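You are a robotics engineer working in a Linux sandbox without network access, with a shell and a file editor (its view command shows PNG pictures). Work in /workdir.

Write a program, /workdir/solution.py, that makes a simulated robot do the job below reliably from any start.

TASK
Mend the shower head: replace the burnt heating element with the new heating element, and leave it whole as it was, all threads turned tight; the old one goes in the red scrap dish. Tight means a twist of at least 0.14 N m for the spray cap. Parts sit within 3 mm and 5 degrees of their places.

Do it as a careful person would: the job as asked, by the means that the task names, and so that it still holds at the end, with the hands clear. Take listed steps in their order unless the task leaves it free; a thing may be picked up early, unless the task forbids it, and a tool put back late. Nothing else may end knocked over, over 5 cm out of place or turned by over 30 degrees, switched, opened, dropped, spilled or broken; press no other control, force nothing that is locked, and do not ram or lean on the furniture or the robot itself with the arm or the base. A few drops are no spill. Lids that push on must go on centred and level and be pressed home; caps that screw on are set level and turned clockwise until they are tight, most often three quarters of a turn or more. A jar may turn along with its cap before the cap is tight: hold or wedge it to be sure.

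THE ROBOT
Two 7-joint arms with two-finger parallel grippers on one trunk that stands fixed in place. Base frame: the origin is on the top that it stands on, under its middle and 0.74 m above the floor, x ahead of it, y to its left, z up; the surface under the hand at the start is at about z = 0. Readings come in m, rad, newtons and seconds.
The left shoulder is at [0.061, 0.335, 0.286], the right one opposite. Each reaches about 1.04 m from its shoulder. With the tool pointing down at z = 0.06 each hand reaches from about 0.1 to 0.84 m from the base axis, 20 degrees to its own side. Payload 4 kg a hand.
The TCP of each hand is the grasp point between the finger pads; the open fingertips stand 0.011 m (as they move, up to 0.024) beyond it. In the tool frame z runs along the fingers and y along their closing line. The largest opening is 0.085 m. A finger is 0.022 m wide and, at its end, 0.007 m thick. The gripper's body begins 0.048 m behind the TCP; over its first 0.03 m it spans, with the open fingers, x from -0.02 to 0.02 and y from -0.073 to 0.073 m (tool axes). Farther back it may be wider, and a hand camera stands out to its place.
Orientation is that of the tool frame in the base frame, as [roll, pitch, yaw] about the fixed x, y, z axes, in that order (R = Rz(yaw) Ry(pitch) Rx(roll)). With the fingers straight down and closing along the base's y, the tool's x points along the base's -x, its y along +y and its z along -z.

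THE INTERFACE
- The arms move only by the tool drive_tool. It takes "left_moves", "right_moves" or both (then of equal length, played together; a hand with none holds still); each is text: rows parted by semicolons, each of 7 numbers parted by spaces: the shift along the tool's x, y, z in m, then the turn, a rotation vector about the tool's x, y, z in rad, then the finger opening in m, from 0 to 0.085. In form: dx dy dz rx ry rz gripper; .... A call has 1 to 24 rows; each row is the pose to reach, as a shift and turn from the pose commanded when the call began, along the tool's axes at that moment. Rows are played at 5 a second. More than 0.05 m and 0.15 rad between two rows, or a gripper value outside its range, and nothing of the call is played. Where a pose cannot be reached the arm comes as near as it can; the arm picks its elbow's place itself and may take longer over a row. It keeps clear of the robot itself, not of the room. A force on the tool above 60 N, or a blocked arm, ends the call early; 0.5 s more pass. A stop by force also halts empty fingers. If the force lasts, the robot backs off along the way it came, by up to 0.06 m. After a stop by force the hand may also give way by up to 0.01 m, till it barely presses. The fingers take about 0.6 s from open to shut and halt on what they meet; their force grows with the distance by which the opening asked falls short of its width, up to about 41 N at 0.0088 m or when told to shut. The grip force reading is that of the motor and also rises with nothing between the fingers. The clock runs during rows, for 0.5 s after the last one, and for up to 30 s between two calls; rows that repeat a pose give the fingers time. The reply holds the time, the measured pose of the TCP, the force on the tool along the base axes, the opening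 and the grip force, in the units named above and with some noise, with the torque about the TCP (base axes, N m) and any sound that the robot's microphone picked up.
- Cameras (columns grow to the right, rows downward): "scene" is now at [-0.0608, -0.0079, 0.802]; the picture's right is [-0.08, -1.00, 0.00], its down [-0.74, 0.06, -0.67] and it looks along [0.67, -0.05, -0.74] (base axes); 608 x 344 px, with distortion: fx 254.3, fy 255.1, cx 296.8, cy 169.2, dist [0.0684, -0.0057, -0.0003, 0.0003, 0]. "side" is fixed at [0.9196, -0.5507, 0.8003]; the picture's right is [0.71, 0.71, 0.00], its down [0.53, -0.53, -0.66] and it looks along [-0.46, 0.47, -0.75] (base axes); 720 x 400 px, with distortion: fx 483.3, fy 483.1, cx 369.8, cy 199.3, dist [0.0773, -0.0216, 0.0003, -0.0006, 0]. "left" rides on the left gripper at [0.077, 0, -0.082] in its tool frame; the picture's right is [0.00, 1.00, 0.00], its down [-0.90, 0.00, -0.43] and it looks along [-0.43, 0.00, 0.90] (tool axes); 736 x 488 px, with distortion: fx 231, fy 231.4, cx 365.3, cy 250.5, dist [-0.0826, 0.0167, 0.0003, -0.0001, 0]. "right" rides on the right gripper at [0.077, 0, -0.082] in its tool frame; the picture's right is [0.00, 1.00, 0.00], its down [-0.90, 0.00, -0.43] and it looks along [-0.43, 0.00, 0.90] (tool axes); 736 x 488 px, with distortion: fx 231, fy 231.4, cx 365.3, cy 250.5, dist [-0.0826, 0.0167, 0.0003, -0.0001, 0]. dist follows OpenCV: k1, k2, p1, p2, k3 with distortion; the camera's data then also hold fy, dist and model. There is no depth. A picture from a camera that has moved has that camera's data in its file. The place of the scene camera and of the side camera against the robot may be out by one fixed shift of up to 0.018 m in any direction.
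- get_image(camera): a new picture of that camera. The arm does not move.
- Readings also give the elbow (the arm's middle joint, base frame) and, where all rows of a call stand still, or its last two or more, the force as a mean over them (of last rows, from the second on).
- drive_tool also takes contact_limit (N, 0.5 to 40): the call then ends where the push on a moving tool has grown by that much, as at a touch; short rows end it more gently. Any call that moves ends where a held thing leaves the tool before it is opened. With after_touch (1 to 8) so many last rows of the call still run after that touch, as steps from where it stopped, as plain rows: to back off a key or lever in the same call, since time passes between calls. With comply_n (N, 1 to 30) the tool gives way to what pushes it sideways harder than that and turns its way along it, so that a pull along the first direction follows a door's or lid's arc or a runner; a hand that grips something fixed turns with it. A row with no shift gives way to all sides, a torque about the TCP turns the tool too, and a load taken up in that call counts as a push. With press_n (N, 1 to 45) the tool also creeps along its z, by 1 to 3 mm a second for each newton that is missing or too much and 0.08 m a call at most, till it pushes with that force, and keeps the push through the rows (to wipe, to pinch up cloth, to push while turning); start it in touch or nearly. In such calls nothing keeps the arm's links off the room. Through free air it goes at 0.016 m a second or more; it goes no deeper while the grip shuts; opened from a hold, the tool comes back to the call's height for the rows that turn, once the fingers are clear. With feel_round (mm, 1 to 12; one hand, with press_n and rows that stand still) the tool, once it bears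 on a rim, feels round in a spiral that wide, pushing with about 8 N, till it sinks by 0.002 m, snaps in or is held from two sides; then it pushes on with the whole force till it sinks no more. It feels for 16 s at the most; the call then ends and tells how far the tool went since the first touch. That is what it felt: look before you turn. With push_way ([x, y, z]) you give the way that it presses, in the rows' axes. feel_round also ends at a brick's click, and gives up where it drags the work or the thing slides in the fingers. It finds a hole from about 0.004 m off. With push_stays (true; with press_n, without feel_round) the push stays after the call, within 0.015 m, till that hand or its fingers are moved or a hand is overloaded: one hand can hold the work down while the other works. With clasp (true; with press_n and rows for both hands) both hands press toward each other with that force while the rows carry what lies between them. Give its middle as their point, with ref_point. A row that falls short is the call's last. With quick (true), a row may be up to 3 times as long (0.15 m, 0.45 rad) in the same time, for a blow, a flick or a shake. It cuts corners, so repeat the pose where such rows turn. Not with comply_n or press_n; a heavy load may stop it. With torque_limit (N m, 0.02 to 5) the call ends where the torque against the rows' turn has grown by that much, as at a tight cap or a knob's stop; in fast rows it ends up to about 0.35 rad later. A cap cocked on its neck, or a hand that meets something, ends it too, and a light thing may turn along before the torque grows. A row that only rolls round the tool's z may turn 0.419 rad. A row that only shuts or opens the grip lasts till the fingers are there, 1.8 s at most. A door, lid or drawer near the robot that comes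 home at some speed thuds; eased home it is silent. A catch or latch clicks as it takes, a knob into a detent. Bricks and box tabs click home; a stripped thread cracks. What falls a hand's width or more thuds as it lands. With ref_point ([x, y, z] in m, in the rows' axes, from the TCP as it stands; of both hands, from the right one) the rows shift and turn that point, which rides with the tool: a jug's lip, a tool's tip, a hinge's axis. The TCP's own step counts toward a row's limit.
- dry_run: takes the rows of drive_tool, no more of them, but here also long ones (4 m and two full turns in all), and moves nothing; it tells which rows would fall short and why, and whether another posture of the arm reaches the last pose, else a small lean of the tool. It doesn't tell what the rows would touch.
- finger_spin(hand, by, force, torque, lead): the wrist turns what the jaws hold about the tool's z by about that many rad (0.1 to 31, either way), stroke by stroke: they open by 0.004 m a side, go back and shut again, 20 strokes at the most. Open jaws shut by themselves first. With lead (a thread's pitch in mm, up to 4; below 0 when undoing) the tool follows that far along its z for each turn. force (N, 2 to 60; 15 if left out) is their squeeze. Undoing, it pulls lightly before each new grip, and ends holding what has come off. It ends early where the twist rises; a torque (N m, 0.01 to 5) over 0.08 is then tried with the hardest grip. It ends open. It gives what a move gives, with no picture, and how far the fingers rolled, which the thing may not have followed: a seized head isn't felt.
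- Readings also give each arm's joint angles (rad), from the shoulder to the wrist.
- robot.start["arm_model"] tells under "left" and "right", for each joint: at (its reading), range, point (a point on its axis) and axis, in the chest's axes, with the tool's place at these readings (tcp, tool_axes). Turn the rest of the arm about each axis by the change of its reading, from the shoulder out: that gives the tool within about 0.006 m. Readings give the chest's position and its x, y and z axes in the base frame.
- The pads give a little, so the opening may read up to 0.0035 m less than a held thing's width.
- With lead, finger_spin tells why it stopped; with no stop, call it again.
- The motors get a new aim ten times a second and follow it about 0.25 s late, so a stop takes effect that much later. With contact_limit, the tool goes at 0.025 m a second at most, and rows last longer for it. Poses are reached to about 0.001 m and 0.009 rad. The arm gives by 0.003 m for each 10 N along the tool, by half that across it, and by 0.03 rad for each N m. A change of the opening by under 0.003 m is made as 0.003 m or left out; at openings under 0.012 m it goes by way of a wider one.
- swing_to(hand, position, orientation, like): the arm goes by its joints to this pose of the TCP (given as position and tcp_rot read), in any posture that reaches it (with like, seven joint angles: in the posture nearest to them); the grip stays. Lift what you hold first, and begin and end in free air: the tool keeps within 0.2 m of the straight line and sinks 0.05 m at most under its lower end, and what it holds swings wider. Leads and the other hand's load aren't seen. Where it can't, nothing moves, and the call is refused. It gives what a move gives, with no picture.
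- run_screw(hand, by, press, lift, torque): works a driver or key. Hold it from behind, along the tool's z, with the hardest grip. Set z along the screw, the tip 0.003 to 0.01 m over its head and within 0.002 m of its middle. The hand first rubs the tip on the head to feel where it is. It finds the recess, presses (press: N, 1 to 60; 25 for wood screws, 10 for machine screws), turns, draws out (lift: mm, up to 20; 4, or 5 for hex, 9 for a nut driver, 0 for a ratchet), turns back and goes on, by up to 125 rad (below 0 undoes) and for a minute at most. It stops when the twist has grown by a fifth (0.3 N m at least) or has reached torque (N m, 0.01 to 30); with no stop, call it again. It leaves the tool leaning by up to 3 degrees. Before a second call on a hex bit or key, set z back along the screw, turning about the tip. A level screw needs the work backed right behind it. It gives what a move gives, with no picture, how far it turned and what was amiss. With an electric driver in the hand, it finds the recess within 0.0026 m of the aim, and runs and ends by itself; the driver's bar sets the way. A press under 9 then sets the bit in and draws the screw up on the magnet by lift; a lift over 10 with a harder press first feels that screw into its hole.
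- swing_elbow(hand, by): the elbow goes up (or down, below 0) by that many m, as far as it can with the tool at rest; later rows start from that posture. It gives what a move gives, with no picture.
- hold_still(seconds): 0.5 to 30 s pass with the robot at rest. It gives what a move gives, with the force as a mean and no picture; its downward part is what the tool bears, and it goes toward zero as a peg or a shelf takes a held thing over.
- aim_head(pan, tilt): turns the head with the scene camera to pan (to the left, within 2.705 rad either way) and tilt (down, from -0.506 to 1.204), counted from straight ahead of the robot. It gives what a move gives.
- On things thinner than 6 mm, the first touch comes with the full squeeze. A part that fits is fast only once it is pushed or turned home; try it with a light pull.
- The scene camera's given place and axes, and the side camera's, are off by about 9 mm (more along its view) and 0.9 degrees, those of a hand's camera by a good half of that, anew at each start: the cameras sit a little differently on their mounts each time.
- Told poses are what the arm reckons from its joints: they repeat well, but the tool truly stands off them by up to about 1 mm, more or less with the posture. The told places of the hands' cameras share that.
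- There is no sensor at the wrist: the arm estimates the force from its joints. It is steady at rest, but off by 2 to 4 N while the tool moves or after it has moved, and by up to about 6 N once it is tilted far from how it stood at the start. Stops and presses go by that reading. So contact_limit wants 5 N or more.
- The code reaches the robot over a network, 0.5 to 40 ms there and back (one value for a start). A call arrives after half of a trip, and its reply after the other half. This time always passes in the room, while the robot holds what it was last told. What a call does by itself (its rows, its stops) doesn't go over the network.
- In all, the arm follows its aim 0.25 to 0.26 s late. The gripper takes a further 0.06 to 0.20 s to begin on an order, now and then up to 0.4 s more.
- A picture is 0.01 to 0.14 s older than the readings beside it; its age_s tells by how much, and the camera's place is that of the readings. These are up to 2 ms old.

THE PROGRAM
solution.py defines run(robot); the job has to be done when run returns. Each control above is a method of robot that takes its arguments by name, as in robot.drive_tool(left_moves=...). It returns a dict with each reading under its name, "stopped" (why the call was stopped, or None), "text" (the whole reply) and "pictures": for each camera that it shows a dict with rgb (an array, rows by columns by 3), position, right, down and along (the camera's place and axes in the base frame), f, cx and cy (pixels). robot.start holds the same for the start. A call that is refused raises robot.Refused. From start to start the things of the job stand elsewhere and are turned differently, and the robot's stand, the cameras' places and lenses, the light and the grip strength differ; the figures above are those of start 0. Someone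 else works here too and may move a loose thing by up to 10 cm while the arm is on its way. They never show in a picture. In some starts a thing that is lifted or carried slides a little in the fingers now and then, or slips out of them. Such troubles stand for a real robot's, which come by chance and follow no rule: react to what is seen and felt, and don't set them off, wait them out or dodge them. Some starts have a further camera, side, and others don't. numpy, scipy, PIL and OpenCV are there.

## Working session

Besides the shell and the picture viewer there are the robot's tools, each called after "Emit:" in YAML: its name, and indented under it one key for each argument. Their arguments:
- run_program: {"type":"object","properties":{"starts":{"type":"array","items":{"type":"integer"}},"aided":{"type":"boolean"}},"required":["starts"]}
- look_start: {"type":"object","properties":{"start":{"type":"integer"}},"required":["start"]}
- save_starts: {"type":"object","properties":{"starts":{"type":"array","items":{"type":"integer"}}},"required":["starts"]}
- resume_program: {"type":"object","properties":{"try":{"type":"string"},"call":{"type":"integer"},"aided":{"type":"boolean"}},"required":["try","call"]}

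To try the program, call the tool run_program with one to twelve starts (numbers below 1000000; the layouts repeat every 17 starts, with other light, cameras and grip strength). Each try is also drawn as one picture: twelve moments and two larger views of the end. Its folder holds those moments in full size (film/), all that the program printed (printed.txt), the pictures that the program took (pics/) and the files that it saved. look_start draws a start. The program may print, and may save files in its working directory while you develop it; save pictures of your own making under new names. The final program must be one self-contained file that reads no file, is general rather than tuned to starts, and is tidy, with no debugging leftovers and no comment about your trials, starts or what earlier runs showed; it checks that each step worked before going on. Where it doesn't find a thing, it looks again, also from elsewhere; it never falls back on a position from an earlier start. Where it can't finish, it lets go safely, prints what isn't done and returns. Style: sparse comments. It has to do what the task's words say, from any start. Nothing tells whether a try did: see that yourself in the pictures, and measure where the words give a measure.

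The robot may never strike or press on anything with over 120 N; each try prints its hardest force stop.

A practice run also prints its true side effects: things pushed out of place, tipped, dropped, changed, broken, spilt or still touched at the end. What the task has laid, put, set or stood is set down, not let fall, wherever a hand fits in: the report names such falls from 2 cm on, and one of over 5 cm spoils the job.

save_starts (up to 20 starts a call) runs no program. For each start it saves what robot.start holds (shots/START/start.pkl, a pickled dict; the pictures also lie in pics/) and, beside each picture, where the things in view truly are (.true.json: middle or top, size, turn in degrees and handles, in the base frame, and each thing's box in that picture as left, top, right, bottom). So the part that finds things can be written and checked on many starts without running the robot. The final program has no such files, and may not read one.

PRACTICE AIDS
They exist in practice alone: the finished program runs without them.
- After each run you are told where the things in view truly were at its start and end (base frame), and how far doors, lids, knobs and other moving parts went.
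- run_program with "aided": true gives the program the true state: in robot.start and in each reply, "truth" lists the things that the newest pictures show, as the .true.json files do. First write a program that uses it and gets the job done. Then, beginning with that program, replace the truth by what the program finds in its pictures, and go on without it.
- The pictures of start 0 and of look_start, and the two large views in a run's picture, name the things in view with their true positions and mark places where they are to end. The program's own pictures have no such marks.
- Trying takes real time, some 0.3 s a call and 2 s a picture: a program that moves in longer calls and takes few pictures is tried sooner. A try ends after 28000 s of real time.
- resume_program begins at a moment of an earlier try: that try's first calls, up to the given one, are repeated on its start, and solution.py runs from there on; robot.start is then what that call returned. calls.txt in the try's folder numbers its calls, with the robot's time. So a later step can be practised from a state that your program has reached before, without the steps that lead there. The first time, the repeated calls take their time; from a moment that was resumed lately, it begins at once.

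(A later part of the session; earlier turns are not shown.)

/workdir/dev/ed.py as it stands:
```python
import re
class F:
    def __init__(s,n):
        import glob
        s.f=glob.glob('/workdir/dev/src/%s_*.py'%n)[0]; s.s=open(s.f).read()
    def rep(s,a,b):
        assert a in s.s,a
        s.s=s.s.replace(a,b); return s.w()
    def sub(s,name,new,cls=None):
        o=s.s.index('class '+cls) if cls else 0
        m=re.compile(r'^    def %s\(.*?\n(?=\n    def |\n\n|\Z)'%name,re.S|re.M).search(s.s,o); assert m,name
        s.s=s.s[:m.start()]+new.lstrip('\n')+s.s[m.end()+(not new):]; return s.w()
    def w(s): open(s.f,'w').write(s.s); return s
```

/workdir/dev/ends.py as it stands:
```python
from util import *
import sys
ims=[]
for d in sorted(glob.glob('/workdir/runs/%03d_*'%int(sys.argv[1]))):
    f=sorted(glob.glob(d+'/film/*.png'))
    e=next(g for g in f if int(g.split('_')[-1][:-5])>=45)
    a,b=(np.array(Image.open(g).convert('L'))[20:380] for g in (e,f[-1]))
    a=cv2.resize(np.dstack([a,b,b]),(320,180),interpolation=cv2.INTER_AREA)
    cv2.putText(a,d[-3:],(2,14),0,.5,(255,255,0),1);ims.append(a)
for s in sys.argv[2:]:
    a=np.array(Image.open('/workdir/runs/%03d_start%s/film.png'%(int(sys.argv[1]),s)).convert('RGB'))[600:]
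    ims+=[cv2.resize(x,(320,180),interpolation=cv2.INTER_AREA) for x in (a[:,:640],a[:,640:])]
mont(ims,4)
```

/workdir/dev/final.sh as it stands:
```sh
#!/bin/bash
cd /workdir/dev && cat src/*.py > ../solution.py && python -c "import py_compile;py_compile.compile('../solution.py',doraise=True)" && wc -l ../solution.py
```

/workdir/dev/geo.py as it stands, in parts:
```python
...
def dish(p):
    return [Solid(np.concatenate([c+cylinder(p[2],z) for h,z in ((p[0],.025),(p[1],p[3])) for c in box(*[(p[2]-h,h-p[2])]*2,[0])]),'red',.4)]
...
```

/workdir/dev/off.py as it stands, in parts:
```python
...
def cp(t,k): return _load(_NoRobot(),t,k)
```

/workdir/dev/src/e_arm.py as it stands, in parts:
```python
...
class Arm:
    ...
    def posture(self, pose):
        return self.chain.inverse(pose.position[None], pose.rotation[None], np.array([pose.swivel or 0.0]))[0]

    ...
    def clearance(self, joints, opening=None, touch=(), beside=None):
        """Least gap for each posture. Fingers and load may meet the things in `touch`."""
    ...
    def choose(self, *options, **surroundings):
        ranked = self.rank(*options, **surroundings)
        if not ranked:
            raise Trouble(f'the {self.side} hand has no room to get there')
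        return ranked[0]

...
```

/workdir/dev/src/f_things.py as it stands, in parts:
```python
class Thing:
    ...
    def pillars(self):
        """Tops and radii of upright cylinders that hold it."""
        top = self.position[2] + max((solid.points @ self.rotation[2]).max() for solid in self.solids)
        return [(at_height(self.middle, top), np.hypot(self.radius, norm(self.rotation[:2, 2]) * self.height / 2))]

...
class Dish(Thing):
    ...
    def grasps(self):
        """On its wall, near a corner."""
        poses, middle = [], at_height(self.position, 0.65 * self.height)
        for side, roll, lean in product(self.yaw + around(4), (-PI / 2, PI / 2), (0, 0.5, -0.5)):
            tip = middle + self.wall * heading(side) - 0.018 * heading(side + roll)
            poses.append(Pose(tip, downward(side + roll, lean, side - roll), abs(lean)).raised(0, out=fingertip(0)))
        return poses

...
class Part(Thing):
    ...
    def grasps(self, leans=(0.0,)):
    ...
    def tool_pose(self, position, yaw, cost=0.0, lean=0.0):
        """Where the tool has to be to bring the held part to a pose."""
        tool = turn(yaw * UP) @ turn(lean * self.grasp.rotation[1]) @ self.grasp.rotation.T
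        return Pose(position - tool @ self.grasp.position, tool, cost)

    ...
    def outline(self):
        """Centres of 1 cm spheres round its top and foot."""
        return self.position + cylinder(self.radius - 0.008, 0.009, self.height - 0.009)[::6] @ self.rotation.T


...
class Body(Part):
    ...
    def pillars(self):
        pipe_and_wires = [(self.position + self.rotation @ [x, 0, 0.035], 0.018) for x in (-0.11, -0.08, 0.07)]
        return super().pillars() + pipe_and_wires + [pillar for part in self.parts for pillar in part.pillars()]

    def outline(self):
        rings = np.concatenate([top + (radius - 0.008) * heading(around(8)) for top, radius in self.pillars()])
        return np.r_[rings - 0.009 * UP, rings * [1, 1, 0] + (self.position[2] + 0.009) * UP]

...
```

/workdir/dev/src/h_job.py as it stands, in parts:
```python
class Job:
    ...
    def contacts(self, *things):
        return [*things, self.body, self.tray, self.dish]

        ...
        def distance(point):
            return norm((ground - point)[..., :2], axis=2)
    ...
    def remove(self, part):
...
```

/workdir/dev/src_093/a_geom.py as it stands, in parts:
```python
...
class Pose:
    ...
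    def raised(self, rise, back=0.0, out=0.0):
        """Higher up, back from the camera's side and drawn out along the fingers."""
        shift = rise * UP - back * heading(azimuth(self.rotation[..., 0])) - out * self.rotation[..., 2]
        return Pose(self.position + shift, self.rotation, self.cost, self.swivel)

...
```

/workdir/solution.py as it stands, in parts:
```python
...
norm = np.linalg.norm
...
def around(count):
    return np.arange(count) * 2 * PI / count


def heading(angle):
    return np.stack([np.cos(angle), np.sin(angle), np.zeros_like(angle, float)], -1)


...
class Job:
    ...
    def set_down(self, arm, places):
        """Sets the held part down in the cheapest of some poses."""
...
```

```bash
cd /workdir/dev && cat > m30.py <<'E'
from off import *
J=cp('099_start318',13); b=J.body; a=J.main
print('home',J.home.round(3),'tray',J.tray.position.round(3),J.tray.pillars(), 'dish',J.dish.position.round(3))
g=a.choose(b.grasps((0.,)),[(0,)],touch=J.contacts())
b.grasp=Pose((b.position-g.position)@g.rotation,g.rotation.T@b.rotation)
c=(b.outline()-g.position)@g.rotation; a.load=np.column_stack([c,np.full(len(c),.01)]); J.space.things.remove(b)
for sh in (0,0.005,0.01,0.015,0.02,0.03):
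    p=b.tool_pose(J.home-[sh,0,0],J.home_yaw,0)
    pts=p.position+c@p.rotation.T
    print(sh,[round(float(a.clearance(a.posture(p.raised(*s)),touch=[b])[0]),3) for s in ((0,),(0.045,0.03))], (J.space.distance(pts,table=False).min()-.01).round(3),(J.space.distance(pts,J.space.things,table=False).min()-.01).round(3))
E
python m30.py; cat src/f_things.py
```

```text
home [ 0.64  -0.153  0.   ] tray [ 0.809 -0.155  0.   ] [(array([ 0.8089, -0.1549,  0.012 ]), np.float64(0.09228174593052026))] dish [ 0.423 -0.219  0.   ]
0 [-0.012, 0.034] -0.012 0.157
0.005 [-0.007, 0.036] -0.007 0.157
0.01 [-0.002, 0.038] -0.002 0.157
0.015 [0.003, 0.04] 0.003 0.157
0.02 [0.008, 0.043] 0.008 0.157
0.03 [0.018, 0.041] 0.018 0.156
class Thing:
    """A thing on the table; `position` is the middle of its foot."""

    LEAST = 0.3  # the share of it that has to show

    def __init__(self, name, colour, solids):
        self.name, self.colour, self.solids = name, colour, solids
        self.radius = norm(solids[0].points[:, :2], axis=1).max()
        self.height = max(solid.points[:, 2].max() for solid in solids)
        self.position, self.rotation = np.zeros(3), np.eye(3)
        self.askew = False  # not known to stand upright on the table

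    yaw = property(lambda self: azimuth(self.rotation[:, 0]))
    overturned = property(lambda self: self.rotation[2, 2] < -0.7)
    middle = property(lambda self: self.position + self.rotation[:, 2] * self.height / 2)

    def stand(self, position, yaw):
        self.position, self.rotation = position, turn(yaw * UP)

    def pillars(self):
        """Tops and radii of upright cylinders that hold it."""
        top = self.position[2] + max((solid.points @ self.rotation[2]).max() for solid in self.solids)
        return [(at_height(self.middle, top), np.hypot(self.radius, norm(self.rotation[:2, 2]) * self.height / 2))]

    def placed(self):
        return [solid.moved(self.position, self.rotation) for solid in self.solids]

    def likelihood(self, view, near, within):
        return view.spots(self.colour, self.radius, near + 0.6 * self.height * UP, within)

    def match(self, view, place):
        return match_outline([view], self.solids, Pose(place, turn(self.yaw * UP)), SHIFTS[:2])

    def sight(self, view, near):
        """Its likeliest pose, and how much of what should show there does."""
        places = [near] + [at_height(place, near[2]) for place in peaks(self.likelihood(view, near, 0.16))[:3]]
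        return best_match(self.match(view, place) for place in places)

    def find(self, view, near=None):
        pose, share = self.sight(view, self.position if near is None else near)
        if share > self.LEAST:
            self.stand(pose.position, azimuth(pose.rotation[:, 0]))
        return share > self.LEAST


class Dish(Thing):
    opening, standoff = 0.02, (0.05, 0.04)

    def __init__(self, name, colour, side, height, contrast):
        corner = np.r_[cylinder(0.012, 0.004), cylinder(0.0145, height)]
        points = np.concatenate([corner + shift for shift in box(*[(0.015 - side / 2, side / 2 - 0.015)] * 2, [0])])
        super().__init__(name, colour, [Solid(points, 'red', contrast)])
        self.wall = side / 2 - 0.002
        self.home = None  # its pose before a falling part pushed it aside

    def stand(self, position, yaw):
        super().stand(position, self.yaw + wrap(yaw - self.yaw, PI / 2))

    def likelihood(self, view, near, within):
        return view.spots(self.colour, 0.74 * self.radius, near + 0.6 * self.height * UP, within)

    def match(self, view, place):
        return match_any_yaw(view, self.solids, place, self.yaw + wrap(around(3)) / 4, np.r_[SHIFTS[:2], SPIN])

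    def strayed(self, pose):
        return norm(self.position - pose.position) > 0.03 or norm(turn_vector(self.rotation @ pose.rotation.T)) > 0.35

    def grasps(self):
        """On its wall, near a corner."""
        poses, middle = [], at_height(self.position, 0.65 * self.height)
        for side, roll, lean in product(self.yaw + around(4), (-PI / 2, PI / 2), (0, 0.5, -0.5)):
            tip = middle + self.wall * heading(side) - 0.018 * heading(side + roll)
            poses.append(Pose(tip, downward(side + roll, lean, side - roll), abs(lean)).raised(0, out=fingertip(0)))
        return poses

    def span(self, rotation):
        return 0.002


class Part(Thing):
    """`width` is gripped with the TCP `hold` above the foot; in the body the foot is at `seat`."""

    DOUBT = 1.2  # how much better another grasp has to match before it is believed
    GUESSES = [(0.0, 0.0)]  # turns about its axis, and where along it the patch of its colour may lie

    def __init__(self, name, colour, solids, width, hold, seat=0.0, snaps=False):
        super().__init__(name, colour, solids)
        self.width, self.hold, self.seat, self.snaps = width, hold, seat, snaps
        self.opening = width + 0.018
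        self.grasp, self.fast, self.bumped = None, False, False

    standoff = property(lambda self: (0.015, 0, 0.05) if self.askew else (0.04, 0.03))

    def grasps(self, leans=(0.0,)):
        poses, floor = [], min(solid.points[:, 2].min() for solid in self.placed())
        for (yaw, cost), lean in product(self.sides(), leans):
            rotation = self.rotation @ downward(yaw, lean, yaw + PI)
            height = self.hold - 0.016 + 0.008 * abs(np.sin(lean)) * (not self.snaps)
            position = self.position + height * self.rotation[:, 2] - 0.016 * rotation[:, 2]
            droop = abs(rotation[2]) @ [0.011, self.opening / 2, fingertip(self.width)]
            position[2] = max(position[2], floor + 0.002 + droop)
            poses.append(Pose(position, rotation, cost + 2 * abs(lean) + 2 * bool(lean) + 6 * abs(rotation[2, 1])))
        return poses

    def sides(self):
        """Directions from which to grip it, with their costs."""
        return [(yaw - self.yaw, 0) for yaw in around(24)]

    def span(self, rotation):
        return self.width

    def seat_yaws(self):
        return around(24)

    def tool_pose(self, position, yaw, cost=0.0, lean=0.0):
        """Where the tool has to be to bring the held part to a pose."""
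        tool = turn(yaw * UP) @ turn(lean * self.grasp.rotation[1]) @ self.grasp.rotation.T
        return Pose(position - tool @ self.grasp.position, tool, cost)

    def carried(self, tool):
        self.position = tool.position + tool.rotation @ self.grasp.position
        self.rotation = tool.rotation @ self.grasp.rotation

    def track(self, view, tool):
        """Updates the grasp for any slide or turn between the pads."""
        x, y, z = tool.rotation.T
        self.carried(tool)
        swing = np.r_[np.cross(y, self.position - tool.position - 0.016 * z), y]
        freedoms = np.array([[*0.005 * x, 0, 0, 0], [*0.005 * z, 0, 0, 0], 0.2 * swing])
        before = Pose(self.position, self.rotation)
        (pose, share), (_, steady) = self.refine(view, before, freedoms), self.refine(view, before, freedoms / 8)
        if share > max(self.DOUBT * steady, 0.3):
            self.grasp = Pose((pose.position - tool.position) @ tool.rotation, tool.rotation.T @ pose.rotation)
            self.carried(tool)

    def check_grasp(self):
        if self.grasp.rotation[2, 2] < -0.9 and self.grasp.position[2] + self.hold * self.grasp.rotation[2, 2] > 0.007:
            raise Trouble(f'the {self.name} slid in the fingers')

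    def refine(self, view, pose, freedoms):
        return match_outline([view], self.solids, pose, freedoms, bias=0.03)

    def find(self, view, near=None):
        return self.shows(view) if self.askew else super().find(view, near)

    def locate(self, views, near):
        """Its likeliest pose in any attitude, from pictures taken from several sides."""
        layers = [[self.likelihood(view, at_height(near, z), 0.08) for view in views]
                  for z in np.arange(-0.025, 0.1, 0.005)]
        sums = [(maps[0][0], sum(score for _, score in maps)) for maps in layers]
        grid, score = max(sums, key=lambda layer: layer[1].max())
        middle, half = grid.reshape(-1, 3)[score.argmax()], self.height / 2
        solids = [solid.moved(-half * UP) for solid in self.solids]
        poses = [Pose(middle, Rotation.from_euler('ZYZ', (toward, tilt, roll)).as_matrix()).raised(0, out=offset)
                 for tilt in np.arange(4) * PI / 6 for toward in around(1 + int(11 * np.sin(tilt)))
                 for roll, offset in self.GUESSES]
        for rounds, keep in (((0.6, 0.4), 12), ((0.5, 0.35, 0.25, 0.18, 0.12, 0.08, 0.05), 1)):
            matches = [match_outline(views, solids, pose, np.r_[SHIFTS, TILTS, SPIN], rounds, 0.001) for pose in poses]
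            poses, shares = zip(*sorted(matches, key=lambda match: -match[1])[:keep])
        return poses[0].raised(0, out=half), shares[0]

    def shows(self, view):
        freedoms, least = (SHIFTS / 4, 0.13) if self.snaps else (SHIFTS[:2] / 5, 0.35)
        return self.refine(view, Pose(self.position, self.rotation), freedoms)[1] > least

    def outline(self):
        """Centres of 1 cm spheres round its top and foot."""
        return self.position + cylinder(self.radius - 0.008, 0.009, self.height - 0.009)[::6] @ self.rotation.T


class Cap(Part):
    FACE, LEAST, DOUBT = 0.038, 0.38, 0

    def __init__(self):
        skirt, knob = np.r_[cylinder(0.06, 0, 0.018), cylinder(0.055, self.FACE)], cylinder(0.022, self.FACE, 0.056)
        super().__init__('spray cap', 'white', [Solid(skirt), Solid(knob)], width=0.044, hold=0.0625, seat=0.056)
        self.inside = [Solid(cylinder(0.0597, 0), 'warmth', -0.1, flat=True),
                       Solid(cylinder(0.0165, 0.034), 'light', -0.15, flat=True)]
        self.holes = None

    def grasps(self, leans=(0.0,)):
        if not self.overturned:
            return super().grasps(leans)
        rotations = self.rotation @ turn(np.outer(around(24), UP))
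        return [Pose(self.position + rotation @ [0, wall, -0.008], rotation)
                for rotation, wall in product(rotations, (-0.0575, 0.0575))]

    def span(self, rotation):
        return 0.005 if self.overturned else self.width

    def sight(self, view, near):
        return self.refine(view, Pose(near, turn(self.yaw * UP)), SHIFTS[:2])

    def find(self, view, near=None):
        if not self.askew:
            return super().find(view, near)
        freedoms = SHIFTS[:2] if self.overturned else np.r_[SHIFTS[:2], TILTS / 2]
        pose, share = self.refine(view, Pose(self.position, self.rotation), freedoms)
        if share > self.LEAST:
            self.position, self.rotation = pose.position, pose.rotation
        return share > self.LEAST

    def locate(self, views, near):
        pose = Pose(at_height(near, self.height), downward(self.yaw))
        for freedoms in (2.5 * SHIFTS[:2], np.r_[SHIFTS, TILTS] / 2):
            pose, share = match_outline(views, self.inside, pose, freedoms)
        return (pose, share) if share > self.LEAST else self.locate_holes(views, near)

    def locate_holes(self, views, near):
        level = turn(self.yaw * UP)
        best = Pose(near, level), 0
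        for wide in (1, 2.3, 3.5, 1.7):
            centre = best[0].raised(0, out=-self.FACE).position
            for view, z in product(views, np.arange(0.01, 0.11, 0.03)):
                pose, share = self.refine(view, Pose(at_height(centre, z), level), np.r_[SHIFTS[:2], wide * TILTS])
                if pose.position[2] > self.radius * norm(pose.rotation[:2, 2]) - 0.005:
                    best = best_match([best, (pose, share)])
        pose, share = best_match(self.refine(view, best[0], np.r_[SHIFTS[:2], TILTS / 3]) for view in views)
        return pose, min(share, best[1]) / 2

    def refine(self, view, pose, freedoms):
        if (view.position - pose.position) @ pose.rotation[:, 2] < 0:
            return match_outline([view], self.inside, pose, freedoms, bias=0.03)
        face = pose.raised(0, out=-self.FACE)
        starts = [face.moved(0.8 * shares @ freedoms[2:]) for shares in lattice(5, len(freedoms) - 2)]
        matches = [match_holes(view, start, np.r_[SHIFTS, freedoms[2:]]) for start in starts]
        face, self.holes = max(matches, key=lambda match: len(match[1]))
        return face.raised(0, out=self.FACE), len(self.holes) / 50


class Disc(Part):
    LEAST = 0.44

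    def __init__(self):
        plate, knob = cylinder(0.042, 0, 0.003), cylinder(0.011, 0.003, 0.016)
        solids = [Solid(plate, 'warmth', -0.15, flat=True), Solid(plate, 'light', (0.1, -0.1), flat=True), Solid(knob)]
        super().__init__('baffle disc', 'grey', solids, width=0.022, hold=0.0295, seat=0.084)

    def likelihood(self, view, near, within):
        return view.circles('warmth', [(self.radius, -1)], near + 0.002 * UP, within)


class Chamber(Part):
    def __init__(self):
        cup, peg = np.r_[cylinder(0.0222, 0, 0.045), cylinder(0.02, 0.048)], cylinder(0.005, 0.048, 0.057)
        solids = [Solid(cup, 'warmth', -0.4), Solid(peg, 'warmth', -0.4)]
        super().__init__('heating chamber', 'blue', solids, width=0.044, hold=0.054, seat=0.036, snaps=True)


class Element(Part):
    GUESSES = list(product(around(4) / 2, (-0.015, 0, 0.015)))

    def __init__(self, name, colour, *look):
        foot = box((-0.0115, 0.0115), (-0.007, 0.007), (0, 0.01))
        head = box((-0.009, 0.009), (-0.007, 0.007), (0.031, 0.0425))
        coil = Solid(cylinder(0.008, 0.01, 0.031), *look) if colour == 'black' else Solid(cylinder(0.011, 0.01, 0.031))
        solids = [Solid(foot, *look), coil, Solid(head, *look)]
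        super().__init__(name, colour, solids, width=0.014, hold=0.0535, seat=0.036, snaps=True)

    def match(self, view, place):
        return match_any_yaw(view, self.solids, place, self.yaw + np.linspace(-1.3, 1.3, 6), np.r_[SHIFTS[:2], SPIN])

    def sides(self):
        return zip(around(4), (0, 0.3, 0, 0.3))

    def span(self, rotation):
        return 0.018 if abs(rotation[:, 1] @ self.rotation[:, 0]) > 0.7 else self.width

    def seat_yaws(self):
        return around(2)


class Body(Part):
    """The shower head with the parts that are in it. It is carried by the knob of its cap."""

    PITCH, THREAD, LEAST, DOUBT = 0.003, 3.02 * PI, 0.38, 0

    def __init__(self, parts):
        self.barrel = Solid(np.r_[cylinder(0.05, 0), cylinder(0.059, 0.015, 0.056)])
        self.rims = [Solid(cylinder(radius, z), 'light', contrast, flat=True) for radius, z, contrast in
                     ((0.055, 0.065, 0.1), (0.05, 0.065, -0.1), (0.0265, 0.0415, 0.06), (0.0237, 0.0415, -0.06))]
        pipe = cylinder(0.0127, -0.124, -0.06)[:, ::-1] + 0.019 * UP
        strand = box([0], (-0.002, 0.002), [0])
        wires = [Solid(np.r_[strand + [0.066, y, 0.01], strand + [0.079, 1.7 * y, 0.005]], 'red', contrast, flat=True)
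                 for y, contrast in ((-0.0065, 0.25), (0, 0.25), (0.0065, -0.2))]
        self.leads = [Solid(pipe, 'warmth', -0.1), *wires]
        super().__init__('shower head', 'white', [self.barrel, *self.rims, *self.leads], width=0.044, hold=0.1185)
        self.parts, self.cap = parts, parts[-1]
        self.shut, self.proud = self.cap.seat, 0.0  # the height seen for the shut cap, and how much higher it is now
        for part in parts:
            part.fast = True

    def sight(self, view, near):
        if self.cap in self.parts:
            pose, share = self.cap.sight(view, at_height(near, self.cap.seat))
            self.proud = pose.position[2] - self.shut if share else self.proud
        else:
            pose, share = super().sight(view, near)
        place = at_height(pose.position, 0)
        pose, seen = match_any_yaw(view, self.leads + self.bulk(), place, self.yaw + around(12), SPIN)
        return Pose(pose.position, pose.rotation if seen > 0.24 else self.rotation), share

    def refine(self, view, pose, freedoms):
        pose, share = self.cap.refine(view, pose.raised(0, out=-self.cap.seat), freedoms)
        return pose.raised(0, out=self.cap.seat), share

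    def locate(self, views, near):
        pose, share = self.cap.locate_holes(views, near)
        foot = pose.raised(0, out=self.cap.seat).position
        return Pose(foot, pose.rotation @ turn((self.yaw - self.cap.yaw) * UP)), share

    def likelihood(self, view, near, within):
        if self.cap in self.parts:
            return view.spots(self.colour, 0.055, near + self.height * UP, within)
        return view.circles('light', [(0.055, 1), (0.05, -1)], near + self.height * UP, within)

    def match(self, view, place):
        return match_outline([view], self.rims + self.bulk(), Pose(place, turn(self.yaw * UP)), SHIFTS[:2])

    def bulk(self):
        inner = [solid.moved(part.seat * UP, shown=False) for part in self.parts for solid in part.solids]
        return [self.barrel, *inner]

    def stand(self, position, yaw):
        super().stand(position, yaw)
        for part in self.parts:
            if part is self.cap:
                part.stand(at_height(position, part.seat + max(self.proud, 0)), part.yaw)
            else:
                part.stand(at_height(position, part.seat), yaw)

    def pillars(self):
        pipe_and_wires = [(self.position + self.rotation @ [x, 0, 0.035], 0.018) for x in (-0.11, -0.08, 0.07)]
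        return super().pillars() + pipe_and_wires + [pillar for part in self.parts for pillar in part.pillars()]

    def outline(self):
        rings = np.concatenate([top + (radius - 0.008) * heading(around(8)) for top, radius in self.pillars()])
        return np.r_[rings - 0.009 * UP, rings * [1, 1, 0] + (self.position[2] + 0.009) * UP]

    def rim_poses(self, crowded):
        """Poses in which both open fingertips bear on the rim, near enough to its middle not to tip it."""
        poses = []
        for side, (lean, roll) in product(around(24), [(0.9, 0), (1.05, 0), (1.15, PI), (1.3, PI)]):
            rotation = downward(side + roll, lean, side)
            edge = np.array([0.011 * np.cos(roll), 0, fingertip(0.085)])
            contact = at_height(self.position, self.height) + 0.026 * heading(side)
            cost = 0.5 * lean + 0.5 * max(np.cos(side - crowded), 0) ** 2
            poses.append(Pose(contact - rotation @ edge, rotation, cost))
        return poses
```

```bash
cd /workdir/dev && python - <<'E'
from ed import F
F('h').rep("""            misses = product([np.zeros(3), *0.03 * heading(around(8))], (0, 0.2, -0.2))
            self.set_down(self.main, [(home + shift, self.home_yaw + angle, 9 * abs(angle) + 150 * norm(shift))
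                                      for shift, angle in misses])
""","""            misses = product((0, 0.01, 0.02, 0.03), heading(around(8)), (0, 0.2, -0.2))
            self.set_down(self.main, [(home + shift * way, self.home_yaw + angle, 9 * abs(angle) + 150 * shift)
                                      for shift, way, angle in misses])
""")
E
./final.sh; python unused.py; awk 'length>120' ../solution.py; wc -l ../solution.py; head -30 ../solution.py; grep -n "open(\|pickle\|_RESUME\|_STAGE" ../solution.py; cp ../solution.py solution_100.py; rm -rf src_100; cp -r src src_100
```

```text
1976 ../solution.py
unused ['_', 'run']
span {'rotation'}
span {'rotation'}
span {'rotation'}
1976 ../solution.py
"""Replaces the burnt heating element of a shower head with two arms."""
from contextlib import suppress
from functools import cached_property, partial
from itertools import product

import cv2
import numpy as np
from scipy import ndimage
from scipy.optimize import least_squares
from scipy.sparse.csgraph import dijkstra
from scipy.spatial import ConvexHull
from scipy.spatial.distance import cdist
from scipy.spatial.transform import Rotation

PI = np.pi
UP = np.array([0.0, 0.0, 1.0])
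norm = np.linalg.norm


class Trouble(Exception):
    """A step did not work."""


class Refusal(Trouble):
    """The robot did not take an order."""


FAULTS = Trouble, ValueError, IndexError, cv2.error  # a useless picture can leave a fit without data
```

Emit:
run_program:
  starts: [327,328,329,330,331,332,333,334,335,336,337,338]

```text
start 327: the program ran to its end; ended at 696 s after 455 calls; force stops 0; side effects: none; picture: runs/100_start327/film.png
truly, at the start (base frame, m): shower body middle [0.611, -0.252, 0.033], turned -39.0 degrees; new heating element middle [0.872, -0.235, 0.026], turned 29.0 degrees; spray cap middle [0.629, -0.266, 0.084], turned -39.0 degrees; shower scrap top [0.428, -0.21, 0.004], turned 8.0 degrees; shower leaflet middle [0.672, 0.142, 0.133], turned -8.0 degrees; red scrap dish middle [0.428, -0.21, 0.013], turned 8.0 degrees
truly, at the end (base frame, m): shower body middle [0.61, -0.252, 0.033], turned -39.0 degrees; new heating element middle [0.628, -0.267, 0.058], turned -39.0 degrees; spray cap middle [0.628, -0.267, 0.084], turned -35.0 degrees; burnt heating element middle [0.43, -0.21, 0.026], turned 23.0 degrees; shower scrap top [0.428, -0.21, 0.004], turned 8.0 degrees
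truly, parts that move: kitchen light switch slides from 0 (shut) to 4 (open) mm: -0 at the start, -0 to -0 on the way, -0 at the end
The new element is in, the shower head is shut tight and the burnt element is in the dish.

start 328: the program ran to its end; ended at 613 s after 412 calls; force stops 0; side effects: none; picture: runs/100_start328/film.png
truly, at the start (base frame, m): shower body middle [0.539, -0.006, 0.033], turned 37.0 degrees; new heating element middle [0.694, 0.208, 0.026], turned 47.0 degrees; spray cap middle [0.557, 0.008, 0.084], turned 37.0 degrees; shower scrap top [0.354, -0.084, 0.004], turned 54.0 degrees; shower leaflet middle [0.328, 0.284, 0.133], turned 46.0 degrees; red scrap dish middle [0.354, -0.084, 0.013], turned 54.0 degrees
truly, at the end (base frame, m): shower body middle [0.539, -0.005, 0.033], turned 37.0 degrees; new heating element middle [0.557, 0.008, 0.058], turned 36.0 degrees; spray cap middle [0.557, 0.008, 0.084], turned 40.0 degrees; burnt heating element middle [0.357, -0.083, 0.026], turned 23.0 degrees; shower scrap top [0.354, -0.084, 0.004], turned 54.0 degrees
truly, parts that move: syrup box flap turns from 0 (shut) to 150 (open) degrees: 4 at the start, 4 to 4 on the way, 4 at the end
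The new element is in, the shower head is shut tight and the burnt element is in the dish.

start 329: the program ran to its end; ended at 688 s after 456 calls; force stops 0; side effects: none; picture: runs/100_start329/film.png
truly, at the start (base frame, m): shower body middle [0.639, -0.153, 0.033], turned -9.0 degrees; new heating element middle [0.88, -0.184, 0.026], turned 11.0 degrees; spray cap middle [0.661, -0.156, 0.084], turned -9.0 degrees; shower scrap top [0.446, -0.186, 0.004], turned -6.0 degrees; red scrap dish middle [0.446, -0.186, 0.013], turned -6.0 degrees; shower leaflet middle [0.682, 0.169, 0.133], turned 8.0 degrees
truly, at the end (base frame, m): shower body middle [0.64, -0.152, 0.033], turned -9.0 degrees; new heating element middle [0.662, -0.155, 0.058], turned -9.0 degrees; spray cap middle [0.662, -0.155, 0.084], turned -3.0 degrees; burnt heating element middle [0.448, -0.187, 0.026], turned 23.0 degrees; shower scrap top [0.446, -0.186, 0.004], turned -6.0 degrees
truly, parts that move: kitchen light switch slides from 0 (shut) to 4 (open) mm: -0 at the start, -0 to -0 on the way, -0 at the end
The new element is in, the shower head is shut tight and the burnt element is in the dish.

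start 330: the program ran to its end; ended at 593 s after 393 calls; force stops 0; side effects: none; picture: runs/100_start330/film.png
truly, at the start (base frame, m): shower body middle [0.325, 0.27, 0.033], turned 123.0 degrees; new heating element middle [0.203, 0.498, 0.026], turned 64.0 degrees; spray cap middle [0.312, 0.289, 0.084], turned 123.0 degrees; shower scrap top [0.207, 0.074, 0.004], turned 93.0 degrees; red scrap dish middle [0.207, 0.074, 0.013], turned 93.0 degrees; small green tray middle [0.203, 0.498, 0.006], turned 64.0 degrees
truly, at the end (base frame, m): shower body middle [0.325, 0.267, 0.033], turned 117.0 degrees; new heating element middle [0.315, 0.287, 0.058], turned 117.0 degrees; spray cap middle [0.315, 0.287, 0.084], turned 118.0 degrees; burnt heating element middle [0.209, 0.075, 0.026], turned 45.0 degrees; shower scrap top [0.207, 0.074, 0.004], turned 93.0 degrees
The new element is in, the shower head is shut tight and the burnt element is in the dish.

start 331: the program ran to its end; ended at 690 s after 466 calls; force stops 0; side effects: none; picture: runs/100_start331/film.png
truly, at the start (base frame, m): shower body middle [0.616, -0.266, 0.033], turned -40.0 degrees; new heating element middle [0.829, -0.216, 0.026], turned 9.0 degrees; spray cap middle [0.634, -0.281, 0.084], turned -40.0 degrees; shower scrap top [0.426, -0.194, 0.004], turned 4.0 degrees; red scrap dish middle [0.426, -0.194, 0.013], turned 4.0 degrees; shower leaflet middle [0.654, 0.193, 0.133], turned 18.0 degrees
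truly, at the end (base frame, m): shower body middle [0.617, -0.266, 0.033], turned -40.0 degrees; new heating element middle [0.634, -0.281, 0.058], turned -41.0 degrees; spray cap middle [0.634, -0.281, 0.084], turned -37.0 degrees; burnt heating element middle [0.428, -0.193, 0.026], turned 23.0 degrees; shower scrap top [0.426, -0.194, 0.004], turned 4.0 degrees
truly, parts that move: kitchen light switch slides from 0 (shut) to 4 (open) mm: -0 at the start, -0 to -0 on the way, -0 at the end
The new element is in, the shower head is shut tight and the burnt element is in the dish.

start 332: the program ran to its end; ended at 713 s after 447 calls; force stops 0; side effects: none; picture: runs/100_start332/film.png
truly, at the start (base frame, m): shower body middle [0.663, -0.21, 0.033], turned 1.0 degrees; new heating element middle [0.879, -0.189, 0.026], turned -7.0 degrees; spray cap middle [0.685, -0.21, 0.084], turned 1.0 degrees; shower scrap top [0.427, -0.2, 0.004], turned 3.0 degrees; shower leaflet middle [0.661, 0.126, 0.133], turned -10.0 degrees; red scrap dish middle [0.427, -0.2, 0.013], turned 3.0 degrees
truly, at the end (base frame, m): shower body middle [0.663, -0.21, 0.033], turned 0.0 degrees; new heating element middle [0.686, -0.21, 0.058], turned 1.0 degrees; spray cap middle [0.686, -0.21, 0.084], turned -4.0 degrees; burnt heating element middle [0.429, -0.199, 0.026], turned 23.0 degrees; shower scrap top [0.427, -0.2, 0.004], turned 3.0 degrees
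truly, parts that move: kitchen light switch slides from 0 (shut) to 4 (open) mm: -0 at the start, -0 to -0 on the way, -0 at the end
The new element is in, the shower head is shut tight and the burnt element is in the dish.

start 333: the program ran to its end; ended at 709 s after 436 calls; force stops 0; side effects: none; picture: runs/100_start333/film.png
truly, at the start (base frame, m): shower body middle [0.318, -0.266, 0.033], turned -31.0 degrees; new heating element middle [0.558, -0.183, 0.026], turned -34.0 degrees; spray cap middle [0.338, -0.278, 0.084], turned -31.0 degrees; shower scrap top [0.124, -0.164, 0.004], turned 18.0 degrees; shower leaflet middle [0.356, 0.159, 0.133], turned 16.0 degrees; small green tray middle [0.558, -0.183, 0.006], turned -34.0 degrees
truly, at the end (base frame, m): shower body middle [0.313, -0.262, 0.033], turned -35.0 degrees; new heating element middle [0.332, -0.275, 0.058], turned -35.0 degrees; spray cap middle [0.332, -0.275, 0.084], turned -175.0 degrees; burnt heating element middle [0.125, -0.162, 0.026], turned 68.0 degrees; shower scrap top [0.124, -0.164, 0.004], turned 18.0 degrees; guava middle [0.511, 0.736, 0.395], turned -90.0 degrees
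truly, parts that move: kitchen light switch slides from 0 (shut) to 4 (open) mm: -0 at the start, -0 to -0 on the way, -0 at the end
Trouble: the spray cap slipped out.
The new element is in, the shower head is shut tight and the burnt element is in the dish.

start 334: the program ran to its end; ended at 715 s after 460 calls; force stops 0; side effects: none; picture: runs/100_start334/film.png
truly, at the start (base frame, m): shower body middle [0.636, -0.15, 0.033], turned -29.0 degrees; new heating element middle [0.855, -0.295, 0.026], turned 15.0 degrees; spray cap middle [0.656, -0.161, 0.084], turned -29.0 degrees; shower scrap top [0.442, -0.223, 0.004], turned -21.0 degrees; shower leaflet middle [0.669, 0.139, 0.133], turned -17.0 degrees; red scrap dish middle [0.442, -0.223, 0.013], turned -21.0 degrees
truly, at the end (base frame, m): shower body middle [0.636, -0.15, 0.033], turned -29.0 degrees; new heating element middle [0.655, -0.161, 0.058], turned -29.0 degrees; spray cap middle [0.655, -0.161, 0.084], turned -25.0 degrees; burnt heating element middle [0.443, -0.224, 0.026], turned -23.0 degrees; shower scrap top [0.442, -0.223, 0.004], turned -21.0 degrees
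truly, parts that move: kitchen light switch slides from 0 (shut) to 4 (open) mm: -0 at the start, -0 to -0 on the way, -0 at the end
The new element is in, the shower head is shut tight and the burnt element is in the dish.

start 335: the program ran to its end; ended at 652 s after 419 calls; force stops 0; side effects: none; picture: runs/100_start335/film.png
truly, at the start (base frame, m): shower body middle [0.616, -0.155, 0.033], turned 5.0 degrees; new heating element middle [0.816, -0.164, 0.026], turned -4.0 degrees; spray cap middle [0.639, -0.153, 0.084], turned 5.0 degrees; shower scrap top [0.422, -0.22, 0.004], turned -1.0 degrees; red scrap dish middle [0.422, -0.22, 0.013], turned -1.0 degrees; shower leaflet middle [0.695, 0.164, 0.133], turned -2.0 degrees
truly, at the end (base frame, m): shower body middle [0.607, -0.154, 0.033], turned 4.0 degrees; new heating element middle [0.629, -0.153, 0.058], turned 4.0 degrees; spray cap middle [0.629, -0.153, 0.084], turned 9.0 degrees; burnt heating element middle [0.423, -0.218, 0.026], turned 67.0 degrees; shower scrap top [0.422, -0.22, 0.004], turned -1.0 degrees
truly, parts that move: kitchen light switch slides from 0 (shut) to 4 (open) mm: -0 at the start, -0 to -0 on the way, -0 at the end
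The new element is in, the shower head is shut tight and the burnt element is in the dish.

start 336: the program ran to its end; ended at 657 s after 438 calls; force stops 0; side effects: none; picture: runs/100_start336/film.png
truly, at the start (base frame, m): shower body middle [0.497, 0.022, 0.033], turned -4.0 degrees; new heating element middle [0.751, 0.151, 0.026], turned 65.0 degrees; spray cap middle [0.52, 0.02, 0.084], turned -4.0 degrees; shower scrap top [0.363, -0.109, 0.004], turned 33.0 degrees; shower leaflet middle [0.313, 0.304, 0.133], turned 39.0 degrees; red scrap dish middle [0.363, -0.109, 0.013], turned 33.0 degrees; small green tray middle [0.751, 0.151, 0.006], turned 65.0 degrees; yellow t-shirt middle [0.77, 0.433, 0.022], its own corners (two of the hem, then the upper outer ends) [[0.822, 0.414, 0.003], [0.763, 0.431, 0.002], [0.79, 0.5, 0.001], [0.719, 0.32, 0.002]], the middle of its top edge [0.713, 0.44, 0.002], 22% lying open
truly, at the end (base frame, m): shower body middle [0.497, 0.021, 0.033], turned -4.0 degrees; new heating element middle [0.52, 0.02, 0.058], turned -4.0 degrees; spray cap middle [0.52, 0.02, 0.084], turned -5.0 degrees; burnt heating element middle [0.366, -0.109, 0.026], turned -22.0 degrees; shower scrap top [0.363, -0.109, 0.004], turned 33.0 degrees; guava middle [0.062, 0.859, 0.395], turned -45.0 degrees; guava middle [-0.018, 0.811, 0.395], turned -45.0 degrees
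truly, parts that move: syrup box flap turns from 0 (shut) to 150 (open) degrees: 4 at the start, 4 to 4 on the way, 4 at the end; kitchen light switch slides from 0 (shut) to 4 (open) mm: -0 at the start, -0 to -0 on the way, -0 at the end
The new element is in, the shower head is shut tight and the burnt element is in the dish.

start 337: the program ran to its end; ended at 616 s after 408 calls; force stops 0; side effects: none; picture: runs/100_start337/film.png
truly, at the start (base frame, m): shower body middle [0.463, 0.042, 0.033], turned 75.0 degrees; new heating element middle [0.65, 0.172, 0.026], turned 50.0 degrees; spray cap middle [0.469, 0.063, 0.084], turned 75.0 degrees; shower scrap top [0.389, -0.146, 0.004], turned 41.0 degrees; shower leaflet middle [0.3, 0.291, 0.133], turned 40.0 degrees; red scrap dish middle [0.389, -0.146, 0.013], turned 41.0 degrees; small green tray middle [0.65, 0.172, 0.006], turned 50.0 degrees; yellow t-shirt middle [0.77, 0.433, 0.022], its own corners (two of the hem, then the upper outer ends) [[0.822, 0.414, 0.003], [0.763, 0.431, 0.002], [0.79, 0.5, 0.001], [0.719, 0.32, 0.002]], the middle of its top edge [0.713, 0.44, 0.002], 22% lying open
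truly, at the end (base frame, m): shower body middle [0.465, 0.045, 0.033], turned 65.0 degrees; new heating element middle [0.474, 0.065, 0.058], turned 65.0 degrees; spray cap middle [0.474, 0.065, 0.084], turned 67.0 degrees; burnt heating element middle [0.391, -0.145, 0.026], turned 45.0 degrees; shower scrap top [0.389, -0.146, 0.004], turned 41.0 degrees
truly, parts that move: syrup box flap turns from 0 (shut) to 150 (open) degrees: 4 at the start, 4 to 4 on the way, 4 at the end
The new element is in, the shower head is shut tight and the burnt element is in the dish.

start 338: the program ran to its end; ended at 793 s after 505 calls; force stops 0; side effects: none; picture: runs/100_start338/film.png
truly, at the start (base frame, m): shower body middle [0.25, 0.281, 0.033], turned 103.0 degrees; new heating element middle [0.328, 0.535, 0.026], turned 69.0 degrees; spray cap middle [0.245, 0.303, 0.084], turned 103.0 degrees; shower scrap top [0.212, 0.086, 0.004], turned 83.0 degrees; red scrap dish middle [0.212, 0.086, 0.013], turned 83.0 degrees; small green tray middle [0.328, 0.535, 0.006], turned 69.0 degrees; yellow t-shirt middle [0.138, 0.75, 0.022], its own corners (two of the hem, then the upper outer ends) [[0.189, 0.773, 0.003], [0.134, 0.744, 0.002], [0.106, 0.812, 0.001], [0.182, 0.635, 0.002]], the middle of its top edge [0.093, 0.715, 0.002], 22% lying open
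truly, at the end (base frame, m): shower body middle [0.251, 0.282, 0.033], turned 104.0 degrees; new heating element middle [0.245, 0.304, 0.058], turned 104.0 degrees; spray cap middle [0.245, 0.304, 0.084], turned -30.0 degrees; burnt heating element middle [0.214, 0.084, 0.026], turned 135.0 degrees; shower scrap top [0.212, 0.086, 0.004], turned 83.0 degrees
Trouble: the spray cap slipped out.
The new element is in, the shower head is shut tight and the burnt element is in the dish.
```

```bash
cd /workdir/dev && python ends.py 100; ls -t | head -30; ls -d ../runs/09[4-7]*; cat ../runs/09[4-6]*297*/solution.py | wc -l
```

```text
src_100
solution_100.py
m30.py
m29.py
m28c.py
m28.py
util.py
src
m27.py
m26.py
m25.py
m24.py
m23.py
m22.py
m20.py
m21.py
tq.py
solution_093.py
src_093
m16.py
m19.py
m18.pkl
m18.py
m17.py
dbg.py
steps.txt
notes.pkl
log.pkl
cp3.pkl
../runs/094_start297
../runs/094_start302
../runs/094_start304
../runs/095_start297
../runs/096_start297
../runs/097_start304
2145
```

View /workdir/v/a.png

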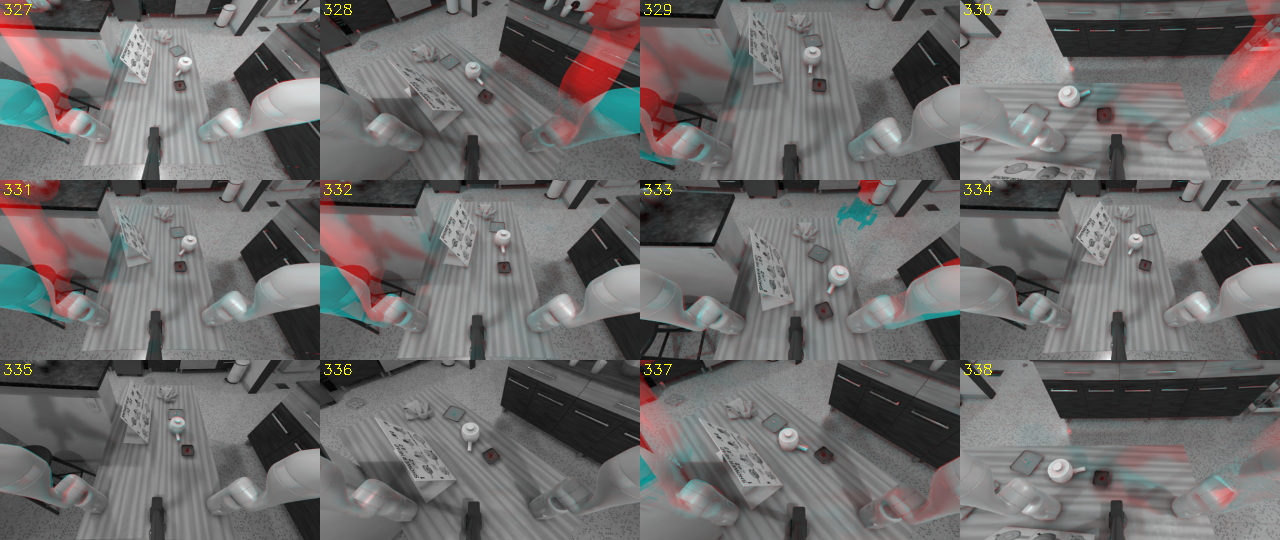

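```bash
cd /workdir/dev; tail -32 ../runs/096_start297/solution.py; cat ../runs/096_start297/printed.txt | head -20; cat ../runs/095_start297/printed.txt | head -30; for s in 333 338; do tail -22 ../runs/100_start$s/calls.txt | cut -c1-150; echo; done
```

```text
import numpy as np
def show(robot, tag, r):
    p = robot.get_image(camera='right')
    print(tag, r.get('right_position'), r.get('right_tcp_rot'), r.get('right_force'), r.get('right_wrist_torque'), r.get('stopped'), [(t['name'][:9], t.get('centre'), t.get('yaw'), t.get('tilt')) for t in p.get('truth', []) if t['name'] in ('spray cap', 'shower body')])
def run(robot):
    show(robot, 'start', robot.start)
    for press in (30, 30, 30, 30, 30, 30, 30, 30, 45):
        rows = ['0 0 0 0 0 0 0'] * 4 + ['0 0 0 0 0 %.3f 0' % (0.055 * k) for k in range(1, 5)]
        show(robot, press, robot.drive_tool(right_moves='; '.join(rows), press_n=press))
start [0.5541, -0.2837, 0.1184] [-3.133, -0.007, -1.222] [2.2, -0.6, 8.7] [0.16, 0.52, -0.07] None [('shower bo', [0.545, -0.262, 0.033], -68.0, 0), ('spray cap', [0.554, -0.283, 0.085], 11.0, 0)]
30 [0.5539, -0.2838, 0.1168] [-3.122, 0.0, -1.433] [-6.9, -1.5, 30.0] [0.14, 0.53, 0.19] None [('shower bo', [0.546, -0.262, 0.033], -68.0, 0), ('spray cap', [0.554, -0.283, 0.084], -2.0, 0)]
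30 [0.5541, -0.2838, 0.1163] [-3.126, 0.007, -1.653] [-7.8, -1.5, 28.8] [0.25, 0.06, 0.42] None [('shower bo', [0.546, -0.262, 0.033], -68.0, 0), ('spray cap', [0.554, -0.283, 0.084], -15.0, 0)]
30 [0.5561, -0.2839, 0.1158] [-3.124, 0.009, -1.867] [-0.7, 0.5, 26.6] [0.16, 0.24, 0.47] None [('shower bo', [0.55, -0.262, 0.033], -73.0, 0), ('spray cap', [0.556, -0.284, 0.084], -27.0, 0)]
30 [0.5559, -0.2857, 0.1153] [-3.129, 0.011, -2.09] [-1.2, -1.8, 30.4] [0.26, 0.87, 0.39] None [('shower bo', [0.555, -0.263, 0.033], -86.0, 0), ('spray cap', [0.556, -0.285, 0.084], -40.0, 0)]
30 [0.5557, -0.2852, 0.1154] [-3.133, 0.016, -2.311] [-1.6, -1.1, 30.7] [0.28, 0.75, 0.67] None [('shower bo', [0.559, -0.262, 0.033], -99.0, 0), ('spray cap', [0.556, -0.285, 0.084], -53.0, 0)]
30 [0.5558, -0.2854, 0.1153] [-3.134, 0.017, -2.53] [-4.3, -0.4, 30.2] [0.15, 0.24, 0.28] None [('shower bo', [0.564, -0.264, 0.033], -111.0, 0), ('spray cap', [0.556, -0.285, 0.084], -65.0, 0)]
30 [0.5564, -0.285, 0.1153] [-3.136, 0.021, -2.752] [-0.7, -1.7, 30.0] [0.15, 0.42, 0.47] None [('shower bo', [0.57, -0.266, 0.033], -124.0, 0), ('spray cap', [0.557, -0.285, 0.084], -78.0, 0)]
30 [0.5564, -0.2851, 0.1153] [-3.138, 0.023, -2.969] [-0.7, -1.0, 28.6] [-0.1, 0.14, 0.34] None [('shower bo', [0.574, -0.269, 0.033], -136.0, 0), ('spray cap', [0.557, -0.285, 0.084], -91.0, 0)]
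45 [0.5591, -0.2858, 0.1152] [-3.14, 0.03, 3.1] [-1.5, -2.4, 45.3] [0.01, 0.27, 0.67] None [('shower bo', [0.579, -0.274, 0.033], -149.0, 0), ('spray cap', [0.56, -0.286, 0.084], -103.0, 0)]
Traceback (most recent call last):
  File "solution.py", line 6, in run
    show(robot, 'start')
    ~~~~^^^^^^^^^^^^^^^^
  File "solution.py", line 4, in show
    print(tag, r['right_position'], r['right_force'], r['right_wrist_torque'], [(t['name'][:9], t.get('centre'), t.get('yaw'), t.get('tilt')) for t in r.get('truth', []) if t['name'] in ('spray cap', 'shower body', 'baffle disc', 'heating chamber')])
               ~^^^^^^^^^^^^^^^^^^
KeyError: 'right_position'
415 675.8 s drive_tool
416 675.8 s get_image
417 678.2 s drive_tool
418 678.2 s get_image
419 680.6 s drive_tool
420 680.6 s get_image
421 683.0 s drive_tool
422 683.0 s get_image
423 685.5 s drive_tool
424 685.5 s get_image
425 687.1 s drive_tool
426 688.4 s drive_tool
427 689.7 s drive_tool
428 691.0 s drive_tool
429 692.1 s drive_tool
430 693.2 s drive_tool
431 693.2 s get_image
432 701.9 s swing_to
433 701.9 s get_image
434 704.4 s swing_to
435 706.9 s swing_to
436 709.5 s swing_to

484 759.0 s drive_tool
485 759.7 s drive_tool
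486 760.4 s drive_tool
487 761.1 s drive_tool
488 762.7 s drive_tool
489 763.8 s drive_tool
490 763.8 s get_image
491 766.8 s swing_to
492 769.1 s swing_to
493 769.1 s get_image
494 770.3 s drive_tool
495 774.6 s drive_tool
496 776.0 s drive_tool
497 777.1 s drive_tool
498 777.1 s get_image
499 780.4 s swing_to
500 783.4 s swing_to
501 783.4 s get_image
502 785.7 s swing_to
503 788.0 s swing_to
504 790.4 s swing_to
505 792.5 s swing_to
```

```bash
cd /workdir/dev && sed -n 440,475p ../runs/100_start338/calls.txt | tr '\n' ';'; cat > probe_tw.py <<'E'
import numpy as np
def run(robot):
    r = robot.hold_still(seconds=0.5)
    s = min(('left', 'right'), key=lambda s: r[s + '_position'][2])
    def show(tag, r):
        p = robot.get_image(camera=s)
        y = {t['name']: t.get('yaw') for t in p.get('truth', [])}
        print(tag, 'Fz', r[s + '_force'][2], 'Tz', r[s + '_wrist_torque'][2], 'body', y.get('shower body'), 'cap-body', (y['spray cap'] - y['shower body']) % 360)
    show('start', r)
    for sign in (1, 1, 1):
        rows = ['0 0 0 0 0 0 0'] * 4 + ['0 0 0 0 0 %.3f 0' % (sign * 0.055 * k) for k in range(1, 5)]
        show(sign, robot.drive_tool(**{s + '_moves': '; '.join(rows)}, press_n=30))
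E
cp probe_tw.py ../solution.py
```

```text
440 682.9 s drive_tool;441 685.3 s drive_tool;442 694.2 s drive_tool;443 695.5 s drive_tool;444 696.6 s drive_tool;445 697.7 s drive_tool;446 699.7 s swing_to;447 704.7 s swing_to;448 709.7 s swing_to;449 715.1 s swing_to;450 715.1 s get_image;451 716.2 s drive_tool;452 718.1 s drive_tool;453 718.8 s drive_tool;454 719.5 s drive_tool;455 720.2 s drive_tool;456 720.9 s drive_tool;457 721.6 s drive_tool;458 723.4 s drive_tool;459 730.3 s drive_tool;460 730.3 s get_image;461 732.8 s drive_tool;462 732.8 s get_image;463 735.2 s drive_tool;464 735.2 s get_image;465 737.7 s drive_tool;466 737.7 s get_image;467 740.1 s drive_tool;468 740.1 s get_image;469 741.8 s drive_tool;470 743.1 s drive_tool;471 744.4 s drive_tool;472 745.7 s drive_tool;473 747.0 s drive_tool;474 748.1 s drive_tool;475 749.2 s drive_tool;
```

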